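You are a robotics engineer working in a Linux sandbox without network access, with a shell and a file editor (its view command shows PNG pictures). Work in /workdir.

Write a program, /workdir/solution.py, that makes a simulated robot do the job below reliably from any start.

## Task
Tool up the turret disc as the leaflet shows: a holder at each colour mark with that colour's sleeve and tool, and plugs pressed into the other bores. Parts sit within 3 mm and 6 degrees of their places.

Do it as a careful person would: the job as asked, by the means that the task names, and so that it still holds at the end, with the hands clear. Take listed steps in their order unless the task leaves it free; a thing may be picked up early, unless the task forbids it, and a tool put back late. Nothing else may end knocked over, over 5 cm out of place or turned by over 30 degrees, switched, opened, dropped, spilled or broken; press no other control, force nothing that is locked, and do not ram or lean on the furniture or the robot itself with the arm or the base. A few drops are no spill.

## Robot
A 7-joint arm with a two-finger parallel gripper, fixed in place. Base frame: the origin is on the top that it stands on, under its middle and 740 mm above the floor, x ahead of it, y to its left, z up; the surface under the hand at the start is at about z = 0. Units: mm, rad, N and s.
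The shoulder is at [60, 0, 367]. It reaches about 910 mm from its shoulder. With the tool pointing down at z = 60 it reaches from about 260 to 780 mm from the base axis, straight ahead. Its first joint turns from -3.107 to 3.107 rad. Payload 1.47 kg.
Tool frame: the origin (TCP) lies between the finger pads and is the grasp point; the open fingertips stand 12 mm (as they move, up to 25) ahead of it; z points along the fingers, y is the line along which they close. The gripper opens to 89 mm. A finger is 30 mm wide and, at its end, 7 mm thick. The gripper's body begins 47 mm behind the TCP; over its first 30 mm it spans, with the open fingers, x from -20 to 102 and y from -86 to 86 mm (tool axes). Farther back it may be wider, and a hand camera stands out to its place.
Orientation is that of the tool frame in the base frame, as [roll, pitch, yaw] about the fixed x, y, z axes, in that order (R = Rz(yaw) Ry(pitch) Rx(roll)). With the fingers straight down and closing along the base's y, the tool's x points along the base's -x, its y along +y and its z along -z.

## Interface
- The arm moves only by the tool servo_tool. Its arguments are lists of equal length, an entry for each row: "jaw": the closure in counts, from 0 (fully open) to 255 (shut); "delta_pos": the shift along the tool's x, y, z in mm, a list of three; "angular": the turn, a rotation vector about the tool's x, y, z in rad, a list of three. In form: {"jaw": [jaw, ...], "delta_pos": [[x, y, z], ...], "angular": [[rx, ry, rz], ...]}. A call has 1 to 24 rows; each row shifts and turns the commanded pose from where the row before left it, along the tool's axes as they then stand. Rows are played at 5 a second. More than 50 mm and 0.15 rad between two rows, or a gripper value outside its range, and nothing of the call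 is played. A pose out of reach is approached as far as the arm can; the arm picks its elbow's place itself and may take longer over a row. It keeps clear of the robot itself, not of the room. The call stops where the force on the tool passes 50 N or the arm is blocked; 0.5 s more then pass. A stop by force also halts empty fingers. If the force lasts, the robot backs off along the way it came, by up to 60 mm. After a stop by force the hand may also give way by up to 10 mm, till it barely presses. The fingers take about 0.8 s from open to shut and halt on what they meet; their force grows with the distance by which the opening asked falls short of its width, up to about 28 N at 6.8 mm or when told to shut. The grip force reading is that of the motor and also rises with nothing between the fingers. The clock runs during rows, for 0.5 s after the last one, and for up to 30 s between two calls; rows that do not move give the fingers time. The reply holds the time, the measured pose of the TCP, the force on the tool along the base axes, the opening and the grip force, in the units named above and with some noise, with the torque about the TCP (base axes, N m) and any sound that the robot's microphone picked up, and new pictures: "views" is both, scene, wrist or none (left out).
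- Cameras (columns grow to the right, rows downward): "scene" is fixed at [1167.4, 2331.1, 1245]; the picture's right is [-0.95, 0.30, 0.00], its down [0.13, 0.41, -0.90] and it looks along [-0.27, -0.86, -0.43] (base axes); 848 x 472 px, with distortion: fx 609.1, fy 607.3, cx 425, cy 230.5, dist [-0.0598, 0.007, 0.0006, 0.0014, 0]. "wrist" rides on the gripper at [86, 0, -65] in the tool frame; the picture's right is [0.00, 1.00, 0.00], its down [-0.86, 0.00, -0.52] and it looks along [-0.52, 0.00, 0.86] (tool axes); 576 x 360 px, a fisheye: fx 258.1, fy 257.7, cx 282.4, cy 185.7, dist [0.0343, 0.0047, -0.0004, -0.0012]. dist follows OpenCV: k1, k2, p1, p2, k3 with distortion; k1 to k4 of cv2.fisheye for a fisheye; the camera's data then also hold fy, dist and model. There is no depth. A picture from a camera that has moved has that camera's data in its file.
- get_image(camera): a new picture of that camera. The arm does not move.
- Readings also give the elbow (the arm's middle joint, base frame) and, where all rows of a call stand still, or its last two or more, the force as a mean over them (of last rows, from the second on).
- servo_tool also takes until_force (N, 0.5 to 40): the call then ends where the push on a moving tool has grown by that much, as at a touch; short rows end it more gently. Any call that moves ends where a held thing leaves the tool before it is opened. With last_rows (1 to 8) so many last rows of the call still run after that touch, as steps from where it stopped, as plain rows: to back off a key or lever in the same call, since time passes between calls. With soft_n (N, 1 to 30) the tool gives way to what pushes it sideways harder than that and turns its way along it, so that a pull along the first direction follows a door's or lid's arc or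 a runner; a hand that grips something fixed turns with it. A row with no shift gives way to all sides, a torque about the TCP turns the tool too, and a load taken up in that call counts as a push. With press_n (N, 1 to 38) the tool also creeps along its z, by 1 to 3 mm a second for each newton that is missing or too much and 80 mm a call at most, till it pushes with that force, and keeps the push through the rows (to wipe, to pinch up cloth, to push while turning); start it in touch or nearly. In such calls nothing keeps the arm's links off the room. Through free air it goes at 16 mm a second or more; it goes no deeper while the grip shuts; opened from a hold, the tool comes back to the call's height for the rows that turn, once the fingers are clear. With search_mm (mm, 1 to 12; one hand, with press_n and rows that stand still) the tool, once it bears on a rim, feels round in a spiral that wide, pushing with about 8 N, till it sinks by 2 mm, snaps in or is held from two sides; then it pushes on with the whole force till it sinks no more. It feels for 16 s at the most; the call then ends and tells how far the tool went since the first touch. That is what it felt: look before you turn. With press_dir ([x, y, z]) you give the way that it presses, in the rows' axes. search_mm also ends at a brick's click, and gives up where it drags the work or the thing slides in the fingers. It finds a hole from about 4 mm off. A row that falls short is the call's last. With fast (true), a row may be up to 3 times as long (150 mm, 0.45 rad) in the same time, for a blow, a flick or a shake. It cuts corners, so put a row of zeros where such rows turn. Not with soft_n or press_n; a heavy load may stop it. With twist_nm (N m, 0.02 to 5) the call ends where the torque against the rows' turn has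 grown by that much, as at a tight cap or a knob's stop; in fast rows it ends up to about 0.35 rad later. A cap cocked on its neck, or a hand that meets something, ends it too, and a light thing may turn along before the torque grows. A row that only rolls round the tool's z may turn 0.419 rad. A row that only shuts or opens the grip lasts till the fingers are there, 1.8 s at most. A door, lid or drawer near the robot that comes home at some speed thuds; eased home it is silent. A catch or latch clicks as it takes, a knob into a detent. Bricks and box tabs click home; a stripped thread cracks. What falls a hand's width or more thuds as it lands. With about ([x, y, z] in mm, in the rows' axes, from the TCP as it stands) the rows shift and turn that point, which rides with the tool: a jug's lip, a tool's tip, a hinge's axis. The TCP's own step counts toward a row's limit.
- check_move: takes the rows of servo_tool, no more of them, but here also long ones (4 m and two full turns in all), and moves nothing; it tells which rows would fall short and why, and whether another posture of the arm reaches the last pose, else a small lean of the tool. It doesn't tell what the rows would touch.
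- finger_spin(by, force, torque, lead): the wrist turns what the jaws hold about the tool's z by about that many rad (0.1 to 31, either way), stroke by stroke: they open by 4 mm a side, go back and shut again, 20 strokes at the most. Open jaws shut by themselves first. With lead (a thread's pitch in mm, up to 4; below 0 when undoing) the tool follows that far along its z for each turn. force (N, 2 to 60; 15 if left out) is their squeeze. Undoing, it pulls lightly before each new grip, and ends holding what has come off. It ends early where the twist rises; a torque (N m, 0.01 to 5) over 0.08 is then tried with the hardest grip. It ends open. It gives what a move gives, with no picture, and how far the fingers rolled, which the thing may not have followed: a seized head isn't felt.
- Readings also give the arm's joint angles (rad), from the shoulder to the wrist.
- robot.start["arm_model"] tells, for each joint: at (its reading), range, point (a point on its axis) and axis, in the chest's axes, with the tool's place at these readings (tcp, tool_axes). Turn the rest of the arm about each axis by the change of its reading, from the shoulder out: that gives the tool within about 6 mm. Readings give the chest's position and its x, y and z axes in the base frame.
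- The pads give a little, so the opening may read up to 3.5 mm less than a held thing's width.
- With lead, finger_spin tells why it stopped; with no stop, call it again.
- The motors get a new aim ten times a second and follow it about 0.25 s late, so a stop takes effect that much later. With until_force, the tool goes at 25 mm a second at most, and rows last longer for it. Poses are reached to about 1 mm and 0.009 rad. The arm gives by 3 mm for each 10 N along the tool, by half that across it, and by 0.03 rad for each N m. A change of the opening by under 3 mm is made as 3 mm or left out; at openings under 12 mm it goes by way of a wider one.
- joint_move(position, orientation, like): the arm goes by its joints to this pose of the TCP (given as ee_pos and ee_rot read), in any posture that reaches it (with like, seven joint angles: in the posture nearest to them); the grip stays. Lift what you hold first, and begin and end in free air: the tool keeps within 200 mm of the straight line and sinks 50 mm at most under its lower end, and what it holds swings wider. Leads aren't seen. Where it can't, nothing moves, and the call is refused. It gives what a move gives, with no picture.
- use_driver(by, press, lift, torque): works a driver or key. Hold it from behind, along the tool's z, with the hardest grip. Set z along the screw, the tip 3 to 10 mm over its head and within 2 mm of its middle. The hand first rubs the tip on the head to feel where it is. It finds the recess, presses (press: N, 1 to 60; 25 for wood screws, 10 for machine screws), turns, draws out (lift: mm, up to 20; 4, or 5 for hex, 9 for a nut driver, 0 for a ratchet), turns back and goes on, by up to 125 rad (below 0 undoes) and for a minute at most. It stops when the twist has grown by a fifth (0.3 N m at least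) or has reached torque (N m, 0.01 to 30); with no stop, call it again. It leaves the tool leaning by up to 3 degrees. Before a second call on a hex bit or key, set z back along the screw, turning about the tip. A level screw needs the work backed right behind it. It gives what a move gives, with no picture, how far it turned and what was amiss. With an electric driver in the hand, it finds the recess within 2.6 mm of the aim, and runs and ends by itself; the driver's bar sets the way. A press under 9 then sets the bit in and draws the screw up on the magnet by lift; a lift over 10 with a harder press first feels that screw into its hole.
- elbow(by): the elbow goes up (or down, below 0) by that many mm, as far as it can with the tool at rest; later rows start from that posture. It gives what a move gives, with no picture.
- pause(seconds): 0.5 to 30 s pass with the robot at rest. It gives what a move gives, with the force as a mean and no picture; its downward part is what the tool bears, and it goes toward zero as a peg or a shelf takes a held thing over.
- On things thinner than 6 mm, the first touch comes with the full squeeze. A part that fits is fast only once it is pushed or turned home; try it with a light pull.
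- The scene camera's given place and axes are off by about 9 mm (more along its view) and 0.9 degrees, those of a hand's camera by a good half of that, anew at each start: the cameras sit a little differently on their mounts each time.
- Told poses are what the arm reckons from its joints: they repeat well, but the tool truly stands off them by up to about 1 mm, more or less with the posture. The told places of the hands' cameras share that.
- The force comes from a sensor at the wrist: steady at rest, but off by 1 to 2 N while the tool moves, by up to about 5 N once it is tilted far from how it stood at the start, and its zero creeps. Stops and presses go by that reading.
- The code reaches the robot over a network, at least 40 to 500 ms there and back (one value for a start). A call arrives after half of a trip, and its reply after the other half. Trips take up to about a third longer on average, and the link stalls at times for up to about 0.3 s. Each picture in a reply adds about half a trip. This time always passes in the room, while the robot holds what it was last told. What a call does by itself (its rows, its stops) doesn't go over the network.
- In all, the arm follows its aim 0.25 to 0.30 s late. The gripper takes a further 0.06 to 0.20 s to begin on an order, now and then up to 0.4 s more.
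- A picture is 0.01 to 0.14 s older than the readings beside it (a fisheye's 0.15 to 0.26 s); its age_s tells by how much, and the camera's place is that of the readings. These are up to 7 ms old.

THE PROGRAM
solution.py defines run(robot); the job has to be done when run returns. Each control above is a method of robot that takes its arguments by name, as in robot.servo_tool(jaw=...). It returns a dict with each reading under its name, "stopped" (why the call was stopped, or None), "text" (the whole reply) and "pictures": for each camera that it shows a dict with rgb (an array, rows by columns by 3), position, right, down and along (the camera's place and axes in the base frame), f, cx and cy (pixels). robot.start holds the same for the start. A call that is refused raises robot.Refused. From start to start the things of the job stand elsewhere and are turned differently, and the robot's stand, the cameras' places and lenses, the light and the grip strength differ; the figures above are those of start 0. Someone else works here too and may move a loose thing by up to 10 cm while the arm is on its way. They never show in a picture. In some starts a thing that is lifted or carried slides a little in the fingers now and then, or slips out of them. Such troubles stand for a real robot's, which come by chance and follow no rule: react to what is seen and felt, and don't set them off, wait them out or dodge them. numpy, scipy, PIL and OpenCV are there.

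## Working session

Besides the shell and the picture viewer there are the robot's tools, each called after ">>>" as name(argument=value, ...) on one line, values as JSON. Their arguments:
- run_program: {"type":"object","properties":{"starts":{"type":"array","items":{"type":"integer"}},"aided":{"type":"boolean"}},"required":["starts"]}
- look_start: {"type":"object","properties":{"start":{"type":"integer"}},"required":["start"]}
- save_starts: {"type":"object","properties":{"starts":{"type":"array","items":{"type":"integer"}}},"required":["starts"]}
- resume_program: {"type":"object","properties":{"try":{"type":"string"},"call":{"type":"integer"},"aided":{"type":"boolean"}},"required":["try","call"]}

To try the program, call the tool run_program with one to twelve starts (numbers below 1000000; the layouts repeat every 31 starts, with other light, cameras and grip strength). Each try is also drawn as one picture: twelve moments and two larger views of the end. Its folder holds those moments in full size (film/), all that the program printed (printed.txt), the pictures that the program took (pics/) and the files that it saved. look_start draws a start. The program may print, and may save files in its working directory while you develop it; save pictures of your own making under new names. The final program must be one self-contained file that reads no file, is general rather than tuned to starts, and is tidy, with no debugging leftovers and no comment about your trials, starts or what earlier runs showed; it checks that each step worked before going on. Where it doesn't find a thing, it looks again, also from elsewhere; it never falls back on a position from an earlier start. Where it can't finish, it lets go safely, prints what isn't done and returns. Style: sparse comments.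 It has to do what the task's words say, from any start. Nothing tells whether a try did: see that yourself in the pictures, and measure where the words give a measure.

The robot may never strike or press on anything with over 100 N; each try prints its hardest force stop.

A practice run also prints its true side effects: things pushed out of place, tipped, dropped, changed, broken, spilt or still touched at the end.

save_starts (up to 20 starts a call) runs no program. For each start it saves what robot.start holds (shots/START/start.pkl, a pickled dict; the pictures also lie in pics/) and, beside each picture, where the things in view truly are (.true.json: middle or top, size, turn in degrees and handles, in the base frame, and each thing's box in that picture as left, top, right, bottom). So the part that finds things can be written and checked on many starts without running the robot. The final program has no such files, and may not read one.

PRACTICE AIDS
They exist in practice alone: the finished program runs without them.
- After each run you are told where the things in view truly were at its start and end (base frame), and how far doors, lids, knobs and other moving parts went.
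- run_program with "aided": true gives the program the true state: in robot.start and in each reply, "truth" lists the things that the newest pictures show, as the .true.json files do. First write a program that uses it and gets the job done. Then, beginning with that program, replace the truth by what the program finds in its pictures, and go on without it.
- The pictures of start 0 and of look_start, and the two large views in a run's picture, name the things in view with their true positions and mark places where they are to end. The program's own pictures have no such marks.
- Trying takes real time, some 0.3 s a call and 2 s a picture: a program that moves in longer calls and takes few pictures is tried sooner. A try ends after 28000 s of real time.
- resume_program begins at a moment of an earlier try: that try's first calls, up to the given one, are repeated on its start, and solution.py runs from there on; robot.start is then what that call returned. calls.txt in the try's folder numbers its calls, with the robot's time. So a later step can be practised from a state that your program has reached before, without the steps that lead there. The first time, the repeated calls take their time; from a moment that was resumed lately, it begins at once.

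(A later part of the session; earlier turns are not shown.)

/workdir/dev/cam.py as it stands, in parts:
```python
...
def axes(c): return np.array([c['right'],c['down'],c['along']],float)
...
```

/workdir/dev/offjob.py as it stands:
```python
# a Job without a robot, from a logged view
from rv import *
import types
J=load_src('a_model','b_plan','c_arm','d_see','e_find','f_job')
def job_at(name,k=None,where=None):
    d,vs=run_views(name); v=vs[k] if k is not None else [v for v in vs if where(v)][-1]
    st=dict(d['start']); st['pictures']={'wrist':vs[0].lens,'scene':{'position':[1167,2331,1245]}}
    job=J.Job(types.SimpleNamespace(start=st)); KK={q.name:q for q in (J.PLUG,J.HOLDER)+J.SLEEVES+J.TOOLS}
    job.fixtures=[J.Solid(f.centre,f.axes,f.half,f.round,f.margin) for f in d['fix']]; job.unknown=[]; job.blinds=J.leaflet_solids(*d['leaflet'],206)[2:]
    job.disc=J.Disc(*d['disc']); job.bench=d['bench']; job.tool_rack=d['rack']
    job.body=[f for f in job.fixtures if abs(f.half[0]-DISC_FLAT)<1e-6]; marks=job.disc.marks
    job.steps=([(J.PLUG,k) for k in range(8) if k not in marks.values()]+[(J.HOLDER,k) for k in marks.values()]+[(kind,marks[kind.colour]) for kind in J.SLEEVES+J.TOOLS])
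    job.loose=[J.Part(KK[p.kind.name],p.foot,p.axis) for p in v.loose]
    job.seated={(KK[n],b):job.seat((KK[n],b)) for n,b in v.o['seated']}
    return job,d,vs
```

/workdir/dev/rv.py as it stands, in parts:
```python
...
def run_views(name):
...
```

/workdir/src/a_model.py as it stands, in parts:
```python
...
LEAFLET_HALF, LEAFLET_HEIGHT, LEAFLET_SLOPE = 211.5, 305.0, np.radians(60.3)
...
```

>>> run_program(starts=[219,222,234,237,242,220,228,240,243,244,246,247], aided=true)

```text
start 219: the program ran to its end; ended at 1953 s after 930 calls; force stops 0; side effects: none; picture: runs/023_start219/film.png
truly, at the start (base frame, mm): tool holder middle [800.0, -181.0, 42.0], turned 180.0 degrees; red sleeve middle [382.0, -162.0, 27.0], turned -96.0 degrees; spot drill middle [297.0, -213.0, 51.0], turned 180.0 degrees; tool holder middle [720.0, -181.0, 42.0], turned 180.0 degrees; green sleeve middle [215.0, -143.0, 25.0], turned 180.0 degrees; reamer middle [242.0, -213.0, 66.0], turned 180.0 degrees; tool holder middle [775.0, -396.0, 36.0], turned -70.0 degrees; blue sleeve middle [160.0, -143.0, 25.0], turned 180.0 degrees; twist drill middle [187.0, -213.0, 69.0], turned 180.0 degrees; tool holder middle [670.0, -273.0, 36.0], turned -179.0 degrees; core drill middle [132.0, -213.0, 61.0], turned 180.0 degrees; blanking plug middle [858.0, -89.0, 12.0], turned 1.0 degrees; blanking plug middle [689.0, -119.0, 12.0], turned -80.0 degrees; blanking plug middle [638.0, 0.0, 12.0], turned 163.0 degrees; blanking plug middle [579.0, -8.0, 12.0], turned -158.0 degrees
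truly, at the end (base frame, mm): tool holder middle [800.0, -181.0, 42.0], turned 180.0 degrees; red sleeve middle [60.0, -448.0, 19.0], turned 174.0 degrees; spot drill middle [297.0, -213.0, 51.0], turned 180.0 degrees; tool holder middle [720.0, -181.0, 42.0], turned 180.0 degrees; green sleeve middle [215.0, -143.0, 25.0], turned 180.0 degrees; reamer middle [242.0, -213.0, 66.0], turned 180.0 degrees; tool holder middle [775.0, -396.0, 36.0], turned -70.0 degrees; blue sleeve middle [160.0, -143.0, 25.0], turned 180.0 degrees; twist drill middle [187.0, -213.0, 69.0], turned 180.0 degrees; tool holder middle [670.0, -273.0, 36.0], turned -179.0 degrees; core drill middle [132.0, -213.0, 61.0], turned 180.0 degrees; blanking plug middle [552.0, -220.0, 66.0], turned 1.0 degrees; blanking plug middle [689.0, -119.0, 12.0], turned -80.0 degrees; blanking plug middle [448.0, -116.0, 66.0], turned 148.0 degrees; blanking plug middle [448.0, -220.0, 66.0], turned 172.0 degrees; leaflet middle [413.0, -434.0, 133.0], turned 176.0 degrees
Trying again: the hand met something on its way.
Trying again: the hand met something on its way.
Trying again: the hand met something on its way.
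Trying again: the hand met something on its way.
Trying again: the hand met something on its way.
Trying again: the hand met something on its way.
Trying again: the hand met something on its way.
Trying again: the blanking plug cannot be reached where it is.
Trying again: the blanking plug cannot be reached where it is.
Trying again: the blanking plug is not where it was.
Trying again: the blanking plug is not where it was.
Trying again: the blanking plug cannot be reached where it is.
Trying again: the blanking plug cannot be reached where it is.
Trying again: the blanking plug cannot be reached where it is.
Trying again: the blanking plug is not in the fingers.
Trying again: the blanking plug cannot be reached where it is.
Stopped: the blanking plug could not be fitted.
Not done: blanking plug in bore 6, tool holder in bore 1, tool holder in bore 3, tool holder in bore 5, tool holder in bore 7, blue sleeve in bore 5, green sleeve in bore 3, red sleeve in bore 1, core drill in bore 7, twist drill in bore 5, reamer in bore 3, spot drill in bore 1

start 222: the program ran to its end; ended at 1075 s after 574 calls; force stops 0; side effects: none; picture: runs/023_start222/film.png
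truly, at the start (base frame, mm): tool holder middle [700.0, -231.0, 42.0], turned 180.0 degrees; red sleeve middle [235.0, -227.0, 23.0], turned 150.0 degrees; spot drill middle [197.0, -263.0, 51.0], turned 180.0 degrees; tool holder middle [643.0, -181.0, 36.0], turned -3.0 degrees; green sleeve middle [115.0, -193.0, 25.0], turned 180.0 degrees; reamer middle [142.0, -263.0, 66.0], turned 180.0 degrees; tool holder middle [744.0, -404.0, 36.0], turned 145.0 degrees; blue sleeve middle [60.0, -193.0, 25.0], turned 180.0 degrees; twist drill middle [87.0, -263.0, 69.0], turned 180.0 degrees; tool holder middle [620.0, -306.0, 42.0], turned 180.0 degrees; core drill middle [32.0, -263.0, 61.0], turned 180.0 degrees; blanking plug middle [816.0, -100.0, 12.0], turned -36.0 degrees; blanking plug middle [677.0, -16.0, 12.0], turned -179.0 degrees; blanking plug middle [537.0, -102.0, 12.0], turned -157.0 degrees; blanking plug middle [483.0, -17.0, 12.0], turned 129.0 degrees; leaflet middle [470.0, -471.0, 133.0], turned -174.0 degrees
truly, at the end (base frame, mm): tool holder middle [474.0, -218.0, 66.0], turned 114.0 degrees; red sleeve middle [400.0, -292.0, 93.0], turned 119.0 degrees; spot drill middle [400.0, -292.0, 117.0], turned -156.0 degrees; tool holder middle [400.0, -292.0, 66.0], turned 7.0 degrees; green sleeve middle [325.0, -218.0, 93.0], turned -89.0 degrees; reamer middle [325.0, -218.0, 132.0], turned -146.0 degrees; tool holder middle [400.0, -144.0, 66.0], turned 40.0 degrees; blue sleeve middle [400.0, -144.0, 93.0], turned -76.0 degrees; twist drill middle [400.0, -144.0, 135.0], turned -120.0 degrees; tool holder middle [326.0, -218.0, 66.0], turned 125.0 degrees; core drill middle [474.0, -218.0, 127.0], turned -65.0 degrees; blanking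 plug middle [452.0, -270.0, 66.0], turned 159.0 degrees; blanking plug middle [452.0, -166.0, 66.0], turned 156.0 degrees; blanking plug middle [348.0, -166.0, 66.0], turned -177.0 degrees; blanking plug middle [348.0, -270.0, 66.0], turned 84.0 degrees; leaflet middle [470.0, -471.0, 133.0], turned -174.0 degrees
Trying again: the blanking plug is not in the fingers.
The disc is tooled up.

start 234: the program ran to its end; ended at 1000 s after 519 calls; force stops 0; side effects: none; picture: runs/023_start234/film.png
truly, at the start (base frame, mm): tool holder middle [587.0, 262.0, 42.0], turned -135.0 degrees; red sleeve middle [232.0, -35.0, 19.0], turned 164.0 degrees; spot drill middle [255.0, -117.0, 51.0], turned -135.0 degrees; tool holder middle [531.0, 205.0, 42.0], turned -135.0 degrees; green sleeve middle [147.0, -126.0, 25.0], turned -135.0 degrees; reamer middle [216.0, -156.0, 66.0], turned -135.0 degrees; tool holder middle [706.0, 115.0, 36.0], turned 37.0 degrees; twist drill middle [177.0, -195.0, 69.0], turned -135.0 degrees; tool holder middle [573.0, 83.0, 36.0], turned -123.0 degrees; core drill middle [138.0, -234.0, 61.0], turned -135.0 degrees; blanking plug middle [591.0, 354.0, 12.0], turned 151.0 degrees; blanking plug middle [407.0, 370.0, 12.0], turned -118.0 degrees; blanking plug middle [345.0, 301.0, 12.0], turned -114.0 degrees; blanking plug middle [293.0, 221.0, 12.0], turned 168.0 degrees; leaflet middle [560.0, -187.0, 133.0], turned -127.0 degrees
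truly, at the end (base frame, mm): tool holder middle [419.0, 111.0, 66.0], turned 156.0 degrees; red sleeve middle [419.0, 6.0, 93.0], turned -66.0 degrees; spot drill middle [419.0, 6.0, 117.0], turned -105.0 degrees; tool holder middle [314.0, 111.0, 66.0], turned -119.0 degrees; green sleeve middle [313.0, 6.0, 93.0], turned -57.0 degrees; reamer middle [314.0, 6.0, 132.0], turned -85.0 degrees; tool holder middle [314.0, 6.0, 66.0], turned -14.0 degrees; blue sleeve middle [313.0, 111.0, 93.0], turned -10.0 degrees; twist drill middle [313.0, 111.0, 135.0], turned -40.0 degrees; tool holder middle [418.0, 6.0, 66.0], turned -95.0 degrees; core drill middle [418.0, 111.0, 127.0], turned -21.0 degrees; blanking plug middle [440.0, 58.0, 66.0], turned 89.0 degrees; blanking plug middle [366.0, -16.0, 66.0], turned -169.0 degrees; blanking plug middle [366.0, 132.0, 66.0], turned -134.0 degrees; blanking plug middle [292.0, 58.0, 66.0], turned 117.0 degrees; leaflet middle [560.0, -187.0, 133.0], turned -127.0 degrees
Trying again: the blanking plug is not in the fingers.
The disc is tooled up.

start 237: the program ran to its end; ended at 1744 s after 821 calls; force stops 0; side effects: none; picture: runs/023_start237/film.png
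truly, at the start (base frame, mm): tool holder middle [539.0, 301.0, 36.0], turned 148.0 degrees; red sleeve middle [186.0, -87.0, 25.0], turned -135.0 degrees; spot drill middle [255.0, -117.0, 51.0], turned -135.0 degrees; tool holder middle [451.0, 197.0, 36.0], turned 34.0 degrees; green sleeve middle [147.0, -126.0, 25.0], turned -135.0 degrees; reamer middle [216.0, -156.0, 66.0], turned -135.0 degrees; tool holder middle [675.0, 171.0, 36.0], turned 173.0 degrees; twist drill middle [177.0, -195.0, 69.0], turned -135.0 degrees; tool holder middle [584.0, 152.0, 42.0], turned -135.0 degrees; core drill middle [138.0, -234.0, 61.0], turned -135.0 degrees; blanking plug middle [575.0, 413.0, 12.0], turned -97.0 degrees; blanking plug middle [353.0, 408.0, 12.0], turned 165.0 degrees; blanking plug middle [399.0, 343.0, 12.0], turned -11.0 degrees; blanking plug middle [320.0, 209.0, 12.0], turned -100.0 degrees
truly, at the end (base frame, mm): tool holder middle [314.0, 6.0, 66.0], turned 79.0 degrees; red sleeve middle [419.0, 6.0, 93.0], turned 45.0 degrees; spot drill middle [419.0, 6.0, 117.0], turned -104.0 degrees; tool holder middle [419.0, 110.0, 66.0], turned -79.0 degrees; green sleeve middle [315.0, 6.0, 93.0], turned -47.0 degrees; reamer middle [315.0, 6.0, 132.0], turned -85.0 degrees; tool holder middle [314.0, 110.0, 66.0], turned -173.0 degrees; blue sleeve middle [314.0, 111.0, 93.0], turned -44.0 degrees; twist drill middle [314.0, 111.0, 135.0], turned -40.0 degrees; tool holder middle [419.0, 6.0, 66.0], turned -110.0 degrees; core drill middle [419.0, 110.0, 127.0], turned -21.0 degrees; blanking plug middle [440.0, 58.0, 66.0], turned -127.0 degrees; blanking plug middle [366.0, -16.0, 66.0], turned 105.0 degrees; blanking plug middle [292.0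, 58.0, 66.0], turned -41.0 degrees; blanking plug middle [366.0, 132.0, 66.0], turned -149.0 degrees; leaflet middle [547.0, -173.0, 133.0], turned -154.0 degrees
Trying again: the tool holder is not in the fingers.
Trying again: the tool holder is not where it was.
Trying again: the tool holder is not in the fingers.
The disc is tooled up.

start 242: the program ran to its end; ended at 910 s after 461 calls; force stops 0; side effects: none; picture: runs/023_start242/film.png
truly, at the start (base frame, mm): tool holder middle [587.0, 262.0, 42.0], turned -135.0 degrees; red sleeve middle [190.0, 92.0, 19.0], turned 113.0 degrees; spot drill middle [255.0, -117.0, 51.0], turned -135.0 degrees; tool holder middle [531.0, 205.0, 42.0], turned -135.0 degrees; green sleeve middle [147.0, -126.0, 25.0], turned -135.0 degrees; reamer middle [216.0, -156.0, 66.0], turned -135.0 degrees; tool holder middle [640.0, 209.0, 42.0], turned -135.0 degrees; blue sleeve middle [108.0, -165.0, 25.0], turned -135.0 degrees; twist drill middle [177.0, -195.0, 69.0], turned -135.0 degrees; tool holder middle [656.0, 130.0, 36.0], turned -85.0 degrees; core drill middle [138.0, -234.0, 61.0], turned -135.0 degrees; blanking plug middle [344.0, 396.0, 12.0], turned 124.0 degrees; blanking plug middle [353.0, 304.0, 12.0], turned 110.0 degrees; blanking plug middle [411.0, 335.0, 12.0], turned 136.0 degrees; blanking plug middle [490.0, 276.0, 12.0], turned -73.0 degrees
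truly, at the end (base frame, mm): tool holder middle [314.0, 110.0, 66.0], turned -117.0 degrees; red sleeve middle [418.0, 6.0, 93.0], turned -68.0 degrees; spot drill middle [418.0, 6.0, 117.0], turned -105.0 degrees; tool holder middle [418.0, 111.0, 66.0], turned 159.0 degrees; green sleeve middle [314.0, 5.0, 93.0], turned -35.0 degrees; reamer middle [314.0, 5.0, 132.0], turned -85.0 degrees; tool holder middle [418.0, 6.0, 66.0], turned -68.0 degrees; blue sleeve middle [314.0, 110.0, 93.0], turned -13.0 degrees; twist drill middle [314.0, 110.0, 135.0], turned -40.0 degrees; tool holder middle [314.0, 6.0, 66.0], turned -130.0 degrees; core drill middle [418.0, 111.0, 127.0], turned -20.0 degrees; blanking plug middle [292.0, 58.0, 66.0], turned 84.0 degrees; blanking plug middle [366.0, -16.0, 66.0], turned 59.0 degrees; blanking plug middle [366.0, 132.0, 66.0], turned 117.0 degrees; blanking plug middle [440.0, 58.0, 66.0], turned -28.0 degrees; leaflet middle [529.0, -186.0, 133.0], turned -150.0 degrees
The disc is tooled up.

start 220: the program ran to its end; ended at 872 s after 469 calls; force stops 0; side effects: none; picture: runs/023_start220/film.png
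truly, at the start (base frame, mm): tool holder middle [791.0, -237.0, 36.0], turned 1.0 degrees; red sleeve middle [201.0, -192.0, 12.0], turned 73.0 degrees; spot drill middle [147.0, -263.0, 51.0], turned 180.0 degrees; tool holder middle [570.0, -231.0, 42.0], turned 180.0 degrees; green sleeve middle [65.0, -193.0, 25.0], turned 180.0 degrees; reamer middle [92.0, -263.0, 66.0], turned 180.0 degrees; tool holder middle [740.0, -339.0, 36.0], turned -142.0 degrees; blue sleeve middle [10.0, -193.0, 25.0], turned 180.0 degrees; twist drill middle [37.0, -263.0, 69.0], turned 180.0 degrees; tool holder middle [570.0, -306.0, 42.0], turned 180.0 degrees; core drill middle [-18.0, -263.0, 61.0], turned 180.0 degrees; blanking plug middle [773.0, -33.0, 12.0], turned 143.0 degrees; blanking plug middle [657.0, -75.0, 12.0], turned 171.0 degrees; blanking plug middle [455.0, -75.0, 12.0], turned -20.0 degrees; blanking plug middle [406.0, -82.0, 12.0], turned -81.0 degrees
truly, at the end (base frame, mm): tool holder middle [276.0, -218.0, 66.0], turned -79.0 degrees; red sleeve middle [350.0, -292.0, 93.0], turned -159.0 degrees; spot drill middle [350.0, -292.0, 117.0], turned -155.0 degrees; tool holder middle [350.0, -292.0, 66.0], turned -140.0 degrees; green sleeve middle [275.0, -218.0, 93.0], turned -96.0 degrees; reamer middle [275.0, -218.0, 132.0], turned -140.0 degrees; tool holder middle [424.0, -218.0, 66.0], turned -147.0 degrees; blue sleeve middle [349.0, -144.0, 93.0], turned -155.0 degrees; twist drill middle [349.0, -144.0, 135.0], turned -110.0 degrees; tool holder middle [350.0, -144.0, 66.0], turned -155.0 degrees; core drill middle [424.0, -218.0, 127.0], turned -65.0 degrees; blanking plug middle [402.0, -270.0, 66.0], turned 108.0 degrees; blanking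 plug middle [402.0, -166.0, 66.0], turned 150.0 degrees; blanking plug middle [298.0, -270.0, 66.0], turned -75.0 degrees; blanking plug middle [298.0, -166.0, 66.0], turned -177.0 degrees; leaflet middle [409.0, -499.0, 133.0], turned -176.0 degrees
The disc is tooled up.

start 228: the program ran to its end; ended at 782 s after 413 calls; force stops 0; side effects: none; picture: runs/023_start228/film.png
truly, at the start (base frame, mm): tool holder middle [728.0, 348.0, 36.0], turned -131.0 degrees; red sleeve middle [289.0, -24.0, 19.0], turned 75.0 degrees; spot drill middle [326.0, -117.0, 51.0], turned -135.0 degrees; tool holder middle [534.0, 220.0, 36.0], turned 73.0 degrees; green sleeve middle [218.0, -126.0, 25.0], turned -135.0 degrees; reamer middle [287.0, -156.0, 66.0], turned -135.0 degrees; tool holder middle [711.0, 209.0, 42.0], turned -135.0 degrees; blue sleeve middle [179.0, -165.0, 25.0], turned -135.0 degrees; twist drill middle [248.0, -195.0, 69.0], turned -135.0 degrees; tool holder middle [654.0, 152.0, 42.0], turned -135.0 degrees; core drill middle [209.0, -234.0, 61.0], turned -135.0 degrees; blanking plug middle [506.0, 447.0, 12.0], turned -169.0 degrees; blanking plug middle [605.0, 336.0, 12.0], turned -94.0 degrees; blanking plug middle [398.0, 371.0, 12.0], turned 122.0 degrees; blanking plug middle [430.0, 257.0, 12.0], turned 14.0 degrees; leaflet middle [523.0, -174.0, 133.0], turned -133.0 degrees
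truly, at the end (base frame, mm): tool holder middle [385.0, 6.0, 66.0], turned 145.0 degrees; red sleeve middle [489.0, 6.0, 93.0], turned 22.0 degrees; spot drill middle [489.0, 6.0, 117.0], turned -110.0 degrees; tool holder middle [489.0, 6.0, 66.0], turned 84.0 degrees; green sleeve middle [385.0, 6.0, 93.0], turned -125.0 degrees; reamer middle [385.0, 6.0, 132.0], turned -100.0 degrees; tool holder middle [489.0, 111.0, 66.0], turned 165.0 degrees; blue sleeve middle [385.0, 110.0, 93.0], turned -70.0 degrees; twist drill middle [385.0, 110.0, 135.0], turned -70.0 degrees; tool holder middle [385.0, 110.0, 66.0], turned -105.0 degrees; core drill middle [489.0, 111.0, 127.0], turned -20.0 degrees; blanking plug middle [363.0, 58.0, 66.0], turned 156.0 degrees; blanking plug middle [511.0, 58.0, 66.0], turned -84.0 degrees; blanking plug middle [437.0, -16.0, 66.0], turned 73.0 degrees; blanking plug middle [437.0, 132.0, 66.0], turned -1.0 degrees; leaflet middle [523.0, -174.0, 133.0], turned -133.0 degrees
The disc is tooled up.

start 240: the program ran to its end; ended at 3722 s after 1499 calls; force stops 0; side effects: none; picture: runs/023_start240/film.png
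truly, at the start (base frame, mm): tool holder middle [297.0, -623.0, 42.0], turned 135.0 degrees; red sleeve middle [6.0, -304.0, 16.0], turned 39.0 degrees; spot drill middle [-82.0, -290.0, 51.0], turned 135.0 degrees; tool holder middle [240.0, -566.0, 42.0], turned 135.0 degrees; green sleeve middle [-91.0, -182.0, 25.0], turned 135.0 degrees; reamer middle [-121.0, -251.0, 66.0], turned 135.0 degrees; tool holder middle [244.0, -676.0, 42.0], turned 135.0 degrees; blue sleeve middle [-129.0, -144.0, 25.0], turned 135.0 degrees; twist drill middle [-159.0, -212.0, 69.0], turned 135.0 degrees; tool holder middle [165.0, -525.0, 36.0], turned 157.0 degrees; core drill middle [-198.0, -174.0, 61.0], turned 135.0 degrees; blanking plug middle [456.0, -468.0, 12.0], turned 38.0 degrees; blanking plug middle [377.0, -558.0, 12.0], turned 114.0 degrees; blanking plug middle [236.0, -487.0, 12.0], turned -93.0 degrees; blanking plug middle [245.0, -274.0, 12.0], turned -102.0 degrees; leaflet middle [-150.0, -560.0, 133.0], turned 151.0 degrees
truly, at the end (base frame, mm): tool holder middle [297.0, -623.0, 42.0], turned 135.0 degrees; red sleeve middle [6.0, -304.0, 16.0], turned 39.0 degrees; spot drill middle [-82.0, -290.0, 51.0], turned 135.0 degrees; tool holder middle [240.0, -566.0, 42.0], turned 135.0 degrees; green sleeve middle [-91.0, -182.0, 25.0], turned 135.0 degrees; reamer middle [-121.0, -251.0, 66.0], turned 135.0 degrees; tool holder middle [244.0, -676.0, 42.0], turned 135.0 degrees; blue sleeve middle [-129.0, -144.0, 25.0], turned 135.0 degrees; twist drill middle [-159.0, -212.0, 69.0], turned 135.0 degrees; tool holder middle [165.0, -525.0, 36.0], turned 157.0 degrees; core drill middle [-198.0, -174.0, 61.0], turned 135.0 degrees; blanking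 plug middle [19.0, -402.0, 66.0], turned -7.0 degrees; blanking plug middle [167.0, -402.0, 66.0], turned 118.0 degrees; blanking plug middle [236.0, -487.0, 12.0], turned -93.0 degrees; blanking plug middle [93.0, -328.0, 66.0], turned -131.0 degrees
Trying again: the hand met something on its way.
Trying again: the hand met something on its way.
Trying again: the hand met something on its way.
Trying again: the hand met something on its way.
Trying again: the hand met something on its way.
Trying again: the hand met something on its way.
Trying again: the hand met something on its way.
Trying again: the hand met something on its way.
Trying again: the blanking plug is not where it was.
Trying again: the blanking plug is not where it was.
Trying again: the blanking plug is not where it was.
Trying again: the blanking plug is not where it was.
Trying again: the blanking plug is not where it was.
Trying again: the blanking plug is not where it was.
Trying again: the blanking plug is not where it was.
Trying again: the blanking plug is not in the fingers.
Trying again: the blanking plug is not in the fingers.
Trying again: the hand met something on its way.
Trying again: no blanking plug is to be seen.
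Stopped: the blanking plug could not be fitted.
Not done: blanking plug in bore 8, tool holder in bore 1, tool holder in bore 3, tool holder in bore 5, tool holder in bore 7, blue sleeve in bore 5, green sleeve in bore 3, red sleeve in bore 1, core drill in bore 7, twist drill in bore 5, reamer in bore 3, spot drill in bore 1

start 243: the program ran to its end; ended at 897 s after 409 calls; force stops 0; side effects: none; picture: runs/023_start243/film.png
truly, at the start (base frame, mm): tool holder middle [650.0, -281.0, 42.0], turned 180.0 degrees; red sleeve middle [262.0, -151.0, 19.0], turned 3.0 degrees; spot drill middle [147.0, -313.0, 51.0], turned 180.0 degrees; tool holder middle [570.0, -281.0, 42.0], turned 180.0 degrees; green sleeve middle [65.0, -243.0, 25.0], turned 180.0 degrees; reamer middle [92.0, -313.0, 66.0], turned 180.0 degrees; tool holder middle [650.0, -356.0, 42.0], turned 180.0 degrees; blue sleeve middle [10.0, -243.0, 25.0], turned 180.0 degrees; twist drill middle [37.0, -313.0, 69.0], turned 180.0 degrees; tool holder middle [486.0, -304.0, 36.0], turned -28.0 degrees; core drill middle [-18.0, -313.0, 61.0], turned 180.0 degrees; blanking plug middle [679.0, -160.0, 12.0], turned -51.0 degrees; blanking plug middle [639.0, -49.0, 12.0], turned 131.0 degrees; blanking plug middle [446.0, -177.0, 12.0], turned 162.0 degrees; blanking plug middle [566.0, -207.0, 12.0], turned 160.0 degrees
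truly, at the end (base frame, mm): tool holder middle [350.0, -342.0, 66.0], turned -144.0 degrees; red sleeve middle [350.0, -342.0, 93.0], turned 10.0 degrees; spot drill middle [350.0, -342.0, 117.0], turned -155.0 degrees; tool holder middle [276.0, -268.0, 66.0], turned 125.0 degrees; green sleeve middle [276.0, -268.0, 93.0], turned -140.0 degrees; reamer middle [276.0, -268.0, 132.0], turned -145.0 degrees; tool holder middle [350.0, -194.0, 66.0], turned -155.0 degrees; blue sleeve middle [350.0, -194.0, 93.0], turned -90.0 degrees; twist drill middle [350.0, -194.0, 135.0], turned -120.0 degrees; tool holder middle [424.0, -268.0, 66.0], turned -88.0 degrees; core drill middle [424.0, -268.0, 127.0], turned -70.0 degrees; blanking plug middle [402.0, -216.0, 66.0], turned -66.0 degrees; blanking plug middle [298.0, -320.0, 66.0], turned 81.0 degrees; blanking plug middle [402.0, -320.0, 66.0], turned 73.0 degrees; blanking plug middle [298.0, -216.0, 66.0], turned -149.0 degrees
The disc is tooled up.

start 244: the program ran to its end; ended at 855 s after 427 calls; force stops 0; side effects: none; picture: runs/023_start244/film.png
truly, at the start (base frame, mm): tool holder middle [765.0, -277.0, 36.0], turned 123.0 degrees; red sleeve middle [295.0, -346.0, 19.0], turned -56.0 degrees; spot drill middle [197.0, -313.0, 51.0], turned 180.0 degrees; tool holder middle [620.0, -281.0, 42.0], turned 180.0 degrees; green sleeve middle [115.0, -243.0, 25.0], turned 180.0 degrees; reamer middle [142.0, -313.0, 66.0], turned 180.0 degrees; tool holder middle [730.0, -410.0, 36.0], turned 58.0 degrees; blue sleeve middle [60.0, -243.0, 25.0], turned 180.0 degrees; twist drill middle [87.0, -313.0, 69.0], turned 180.0 degrees; tool holder middle [620.0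, -356.0, 42.0], turned 180.0 degrees; core drill middle [32.0, -313.0, 61.0], turned 180.0 degrees; blanking plug middle [675.0, -44.0, 12.0], turned 166.0 degrees; blanking plug middle [583.0, -216.0, 12.0], turned -116.0 degrees; blanking plug middle [517.0, -101.0, 12.0], turned -30.0 degrees; blanking plug middle [635.0, -133.0, 12.0], turned 14.0 degrees
truly, at the end (base frame, mm): tool holder middle [400.0, -194.0, 66.0], turned 133.0 degrees; red sleeve middle [400.0, -342.0, 93.0], turned 34.0 degrees; spot drill middle [401.0, -342.0, 117.0], turned -160.0 degrees; tool holder middle [400.0, -342.0, 66.0], turned -140.0 degrees; green sleeve middle [326.0, -268.0, 93.0], turned -142.0 degrees; reamer middle [326.0, -268.0, 132.0], turned -150.0 degrees; tool holder middle [474.0, -268.0, 66.0], turned 58.0 degrees; blue sleeve middle [400.0, -194.0, 93.0], turned -86.0 degrees; twist drill middle [400.0, -194.0, 135.0], turned -126.0 degrees; tool holder middle [326.0, -268.0, 66.0], turned 125.0 degrees; core drill middle [474.0, -268.0, 127.0], turned -70.0 degrees; blanking plug middle [452.0, -320.0, 66.0], turned 131.0 degrees; blanking plug middle [452.0, -216.0, 66.0], turned -61.0 degrees; blanking plug middle [348.0, -216.0, 66.0], turned -55.0 degrees; blanking plug middle [348.0, -320.0, 66.0], turned -21.0 degrees; leaflet middle [417.0, -515.0, 133.0], turned 174.0 degrees
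The disc is tooled up.

start 246: the program ran to its end; ended at 776 s after 416 calls; force stops 0; side effects: none; picture: runs/023_start246/film.png
truly, at the start (base frame, mm): tool holder middle [550.0, -281.0, 42.0], turned 180.0 degrees; red sleeve middle [20.0, -243.0, 25.0], turned 180.0 degrees; spot drill middle [47.0, -313.0, 51.0], turned 180.0 degrees; tool holder middle [470.0, -281.0, 42.0], turned 180.0 degrees; green sleeve middle [-35.0, -243.0, 25.0], turned 180.0 degrees; reamer middle [-8.0, -313.0, 66.0], turned 180.0 degrees; tool holder middle [508.0, -423.0, 36.0], turned 132.0 degrees; twist drill middle [-63.0, -313.0, 69.0], turned 180.0 degrees; tool holder middle [470.0, -356.0, 42.0], turned 180.0 degrees; core drill middle [-118.0, -313.0, 61.0], turned 180.0 degrees; blanking plug middle [617.0, -77.0, 12.0], turned 75.0 degrees; blanking plug middle [509.0, -212.0, 12.0], turned -76.0 degrees; blanking plug middle [388.0, -110.0, 12.0], turned -6.0 degrees; blanking plug middle [277.0, -93.0, 12.0], turned -177.0 degrees; leaflet middle [196.0, -485.0, 133.0], turned 178.0 degrees
truly, at the end (base frame, mm): tool holder middle [324.0, -268.0, 66.0], turned 125.0 degrees; red sleeve middle [250.0, -342.0, 93.0], turned -144.0 degrees; spot drill middle [250.0, -342.0, 117.0], turned -150.0 degrees; tool holder middle [250.0, -194.0, 66.0], turned -149.0 degrees; green sleeve middle [176.0, -268.0, 93.0], turned -105.0 degrees; reamer middle [176.0, -268.0, 132.0], turned -160.0 degrees; tool holder middle [176.0, -268.0, 66.0], turned 87.0 degrees; blue sleeve middle [250.0, -194.0, 93.0], turned -78.0 degrees; twist drill middle [250.0, -194.0, 135.0], turned -85.0 degrees; tool holder middle [250.0, -342.0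, 66.0], turned -130.0 degrees; core drill middle [324.0, -268.0, 127.0], turned -81.0 degrees; blanking plug middle [198.0, -320.0, 66.0], turned 21.0 degrees; blanking plug middle [302.0, -320.0, 66.0], turned -41.0 degrees; blanking plug middle [198.0, -216.0, 66.0], turned -46.0 degrees; blanking plug middle [302.0, -216.0, 66.0], turned -177.0 degrees; leaflet middle [196.0, -485.0, 133.0], turned 178.0 degrees
The disc is tooled up.

start 247: the program ran to its end; ended at 759 s after 416 calls; force stops 0; side effects: none; picture: runs/023_start247/film.png
truly, at the start (base frame, mm): tool holder middle [600.0, -286.0, 36.0], turned 84.0 degrees; red sleeve middle [93.0, -302.0, 19.0], turned 100.0 degrees; spot drill middle [47.0, -313.0, 51.0], turned 180.0 degrees; tool holder middle [470.0, -281.0, 42.0], turned 180.0 degrees; green sleeve middle [-35.0, -243.0, 25.0], turned 180.0 degrees; reamer middle [-8.0, -313.0, 66.0], turned 180.0 degrees; tool holder middle [550.0, -356.0, 42.0], turned 180.0 degrees; blue sleeve middle [-90.0, -243.0, 25.0], turned 180.0 degrees; twist drill middle [-63.0, -313.0, 69.0], turned 180.0 degrees; tool holder middle [470.0, -356.0, 42.0], turned 180.0 degrees; core drill middle [-118.0, -313.0, 61.0], turned 180.0 degrees; blanking plug middle [657.0, -215.0, 12.0], turned 161.0 degrees; blanking plug middle [500.0, -188.0, 12.0], turned 21.0 degrees; blanking plug middle [450.0, -102.0, 12.0], turned 176.0 degrees; blanking plug middle [426.0, -165.0, 12.0], turned 177.0 degrees
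truly, at the end (base frame, mm): tool holder middle [250.0, -342.0, 66.0], turned 112.0 degrees; red sleeve middle [250.0, -342.0, 93.0], turned 42.0 degrees; spot drill middle [250.0, -342.0, 117.0], turned -150.0 degrees; tool holder middle [250.0, -194.0, 66.0], turned -145.0 degrees; green sleeve middle [176.0, -268.0, 93.0], turned -162.0 degrees; reamer middle [176.0, -267.0, 132.0], turned -145.0 degrees; tool holder middle [176.0, -268.0, 66.0], turned 126.0 degrees; blue sleeve middle [250.0, -194.0, 93.0], turned -112.0 degrees; twist drill middle [250.0, -194.0, 135.0], turned -70.0 degrees; tool holder middle [324.0, -268.0, 66.0], turned 140.0 degrees; core drill middle [324.0, -268.0, 127.0], turned -80.0 degrees; blanking plug middle [302.0, -320.0, 66.0], turned 112.0 degrees; blanking plug middle [198.0, -216.0, 66.0], turned 16.0 degrees; blanking plug middle [198.0, -320.0, 66.0], turned 91.0 degrees; blanking plug middle [302.0, -216.0, 66.0], turned 162.0 degrees; leaflet middle [134.0, -509.0, 133.0], turned 163.0 degrees
The disc is tooled up.
```

```bash
cd /workdir/runs; for r in 219 240; do grep -m1 -n "met something" 023_start$r/log.txt; n=$(grep -m1 -n "met something" 023_start$r/log.txt | cut -d: -f1); head -3 023_start$r/log.txt | cut -c1-150; sed -n "$((n-9)),$((n+1))p" 023_start$r/log.txt | cut -c1-250; done; cd ../dev; cat > t1.py <<'E'
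from offjob import *
np.set_printoptions(suppress=True,precision=2,linewidth=200)
for name in ('023_start219','023_start240'):
    d,vs=run_views(name)
    for f in d['fix']:
        if f.half[2]==12 or f.half[0]==LEAFLET_HALF: print(name,f.centre,f.half,np.degrees(np.arctan2(f.axes[1,0],f.axes[0,0])))
E
python3 t1.py
```

```text
51: 103  204.4   !! expect_at the hand met something on its way
  42   72.2 loose 256s 15/15 views 16 v15
  42   72.2 explored 456s [ 500.9 -169.2   -1.6] [ -3.5  -5.9 -12.3] [-0.3 -0.1  0.3]
  42   72.2 == STEP blanking plug 1
  97  195.2 fit done 54s
  97  195.2 == STEP blanking plug 5
  97  195.2 pick  blanking plug f[ 690.7 -120.4    0. ] a[0. 0. 1.] s1.00 
        held blanking plug f[ 0.   0.  39.4] a[ 0.  0. -1.] s0.00 short 0.0 cost 0.7 
        pick yaw -40 tz [ 0.  0. -1.] w 42 lift 6 c 0.1 q [-0.2  1.   0.   1.4 -0.   0.8  0.5] out [0. 0. 1.] away [0. 0. 1.] 
        put  yaw -15 tz [ 0.  0. -1.] w 42 lift 20 c 0.3 q [-0.2  0.5  0.   2.1 -0.   0.5  0. ] out [0. 0. 1.] away [0. 0. 1.]
 101  201.0   refit v26 blanking plug [ 0.1 -0.   0. ] ang 0.0 1.05
 103  204.4     stop: stopped in row 10: the force on the tool changed by as much as was asked; the commanded pose now lies on the r [] [ 691.1 -121.3   48.6] F [-0.7 -0.4  0.8] w 42.5
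 103  204.4     miss [-0.3  0.8 -9.2] q [-0.17  0.98 -0.02  1.39  0.02  0.78  0.5 ] ce: [-0.7, -0.4, 0.8] | moment: [0.0, -0.01, -0.03] | width: 42.5 | grasp_force: 0.2 | joint angles: [-0.175, 0.979, -0.019, 1.389, 0.019, 0.775, 0.499] | elbow: [328
 103  204.4   !! expect_at the hand met something on its way
 105  208.4   !! pick the hand met something on its way
14:  57  158.1   !! expect_at the hand met something on its way
  36   67.2 loose 291s 15/15 views 16 v15 
        red sleeve f[  -9.1 -294.     8.3] a[ 0.75  -0.545  0.374] s0.85 err [-0.8 -0.3 -0.6] tilt 68/67
  50  124.9 loose 21s 15/15 views 20 v19 
  50  124.9 explored 548s [  93.7 -400.1   -2.4] [ 1.   3.3 -4.8] [ 0.2 -0.2 -0. ]
  50  124.9 == STEP blanking plug 1
  50  124.9 pick  blanking plug f[ 236.9 -485.3    0. ] a[0. 0. 1.] s1.06 
        held blanking plug f[ 0.   0.  39.4] a[ 0.  0. -1.] s0.00 short 0.0 cost 0.9 
        pick yaw -30 tz [ 0.  0. -1.] w 42 lift 6 c 0.4 q [-1.2  0.7 -0.   2.   0.   0.4 -0.7] out [0. 0. 1.] away [0. 0. 1.] 
        put  yaw -95 tz [ 0.  0. -1.] w 42 lift 20 c 0.3 q [-1.7  0.3 -0.   2.5  0.   0.4 -0. ] out [0. 0. 1.] away [0. 0. 1.]
  55  154.4   refit v20 blanking plug [-0.5  0.1  0. ] ang 0.0 1.06
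  57  158.1     stop: stopped in row 10: the force on the tool changed by as much as was asked; the commanded pose now lies on the r [] [ 236.6 -486.5   47.6] F [-0.3  1.3  2.7] w 41.9
  57  158.1     miss [-0.2  1.3 -8.2] q [-1.21  0.65 -0.01  2.03  0.01  0.45 -0.7 ] ce: [-0.3, 1.3, 2.7] | moment: [-0.07, 0.06, -0.02] | width: 41.9 | grasp_force: 0.1 | joint angles: [-1.208, 0.654, -0.012, 2.032, 0.01, 0.452, -0.702] | elbow: [137
  57  158.1   !! expect_at the hand met something on its way
  59  162.2   !! pick the hand met something on its way
023_start219 [ 415.26 -418.42  130.98] [211.5 152.5   3. ] 175.9726764533703
023_start219 [ 216.12 -179.25   12.  ] [110.  70.  12.] 0.08381233279482111
023_start219 [ 246.22 -174.22   12.  ] [80. 75. 12.] 0.018942547876479674
023_start240 [-140.74 -543.1   130.98] [211.5 152.5   3. ] 151.2824321987673
023_start240 [-114.75 -205.85   12.  ] [110.  70.  12.] 135.0667884636501
023_start240 [ -90.   -223.93   12.  ] [80. 75. 12.] 134.9970794017512
```

```bash
cd /workdir; wc -l src/*; grep -n "def " src/e_find.py src/f_job.py | head -120
```

```text
  384 src/a_model.py
  281 src/b_plan.py
   74 src/c_arm.py
  264 src/d_see.py
  364 src/e_find.py
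  599 src/f_job.py
 1966 total
src/e_find.py:5:def find_bench(views, disc):
src/e_find.py:16:def inside(polygon, points):
src/e_find.py:22:def rectangle(centre, along, across, spacing):
src/e_find.py:32:def find_pale_panel(views, solids, bench, centre, along, across, yaws, step=6):
src/e_find.py:37:    def layer(z):
src/e_find.py:44:    def border(margin):
src/e_find.py:57:    def outline(view, x):
src/e_find.py:65:def find_leaflet(views, solids, bench, disc):
src/e_find.py:72:def find_rack(views, solids, bench, half):
src/e_find.py:77:def back_wall(bench, disc, leaflet):
src/e_find.py:86:def part_outline(part, eye):
src/e_find.py:112:def fit_part(part, views, solids, spread, spans, frame=np.eye(3), hinge=None):
src/e_find.py:116:    def motion(x):
src/e_find.py:120:    def put(x, points):
src/e_find.py:124:    def outline(view, x):
src/e_find.py:136:def paint_of(part, views, solids):
src/e_find.py:157:def colour_spots(kind, views, solids, bench, count):
src/e_find.py:184:def plausible(part, solids):
src/e_find.py:193:def settled(part, solids):
src/e_find.py:203:def laid_flat(part):
src/e_find.py:216:def judged(part, views, solids):
src/e_find.py:223:def stands_out(part, views, solids):
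src/e_find.py:232:def in_sight(spot, eye, solids):
src/e_find.py:238:def nearest_views(spot, views, solids, count=7):
src/e_find.py:242:def refit(part, views, solids):
src/e_find.py:249:def upright_at(kind, spot, views, solids):
src/e_find.py:257:def best_fits(guesses, views, solids, count, sway, spans):
src/e_find.py:263:def toppled_at(kind, spot, views, solids):
src/e_find.py:282:def part_at(kind, spot, views, solids):
src/e_find.py:292:def find_parts(kind, count, views, solids, bench, merit):
src/e_find.py:303:def find_racked_tools(kinds, rack, views, solids):
src/e_find.py:320:def held_in_view(view, held, slides):
src/e_find.py:326:    def fit(guess, slide, tilt, spans):
src/e_find.py:343:def find_lodged(seat, views, solids):
src/e_find.py:354:def drift_in_view(view, disc, seated, solids, spot):
src/f_job.py:19:def lift_for(part, solids):
src/f_job.py:27:    def __init__(self, robot):
src/f_job.py:40:    def solids(self, *without):
src/f_job.py:43:    def screens(self, *without):
src/f_job.py:48:    def undone(self):
src/f_job.py:51:    def seat(self, step):
src/f_job.py:55:    def socket(self, step):
src/f_job.py:59:    def is_ready(self, step):
src/f_job.py:63:    def attempts_at(self, part):
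src/f_job.py:66:    def merit(self, part):
src/f_job.py:72:    def look(self):
src/f_job.py:77:    def views_from(self, stations):
src/f_job.py:95:    def ring(self, bearings, radius, height, lean):
src/f_job.py:98:    def around(self, spot, distances, *without):
src/f_job.py:107:    def bearing(self, spot):
src/f_job.py:110:    def far_views(self):
src/f_job.py:115:    def disc_views(self):
src/f_job.py:120:    def search_views(self):
src/f_job.py:126:    def explore(self):
src/f_job.py:167:    def find_loose(self, views):
src/f_job.py:185:    def take_stock(self, views):
src/f_job.py:204:    def survey(self):
src/f_job.py:209:    def review(self, views):
src/f_job.py:221:    def plan_put(self, held, target, step, budget=np.inf, taken=None):
src/f_job.py:232:    def plan_move(self, part, targets, step, budget):
src/f_job.py:248:    def shoves(self, part):
src/f_job.py:265:    def well_on_bench(self, spots, margin):
src/f_job.py:268:    def resting_places(self, kind):
src/f_job.py:285:    def travel(self, goal):
src/f_job.py:297:    def go_to(self, position, reach):
src/f_job.py:300:    def creep(self, position, rotation=None, force=8, tolerance=2.5):
src/f_job.py:305:    def expect_held(self):
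src/f_job.py:310:    def confirm(self, part, view):
src/f_job.py:320:    def peek_at(self, part):
src/f_job.py:325:    def expect_neighbours(self, part, view):
src/f_job.py:332:    def pick(self, move):
src/f_job.py:362:    def leave(self, reach):
src/f_job.py:367:    def measure_held(self, slides):
src/f_job.py:375:    def carry(self, move, step):
src/f_job.py:388:    def aim(self, step, view, gap):
src/f_job.py:395:    def insert(self, step, view):
src/f_job.py:422:    def press_home(self, part, seat):
src/f_job.py:437:    def look_for_lodged(self, seat):
src/f_job.py:443:    def secure(self, step, part):
src/f_job.py:460:    def set_down(self, move):
src/f_job.py:468:    def put_aside(self):
src/f_job.py:476:    def fit(self, step, move):
src/f_job.py:488:    def shift(self, part):
src/f_job.py:500:    def nudge(self, part):
src/f_job.py:510:    def push(self, part, shove, reach):
src/f_job.py:527:    def advance(self):
src/f_job.py:555:    def recover(self, look):
src/f_job.py:566:    def work(self):
src/f_job.py:582:    def stand_clear(self):
src/f_job.py:589:def run(robot):
```

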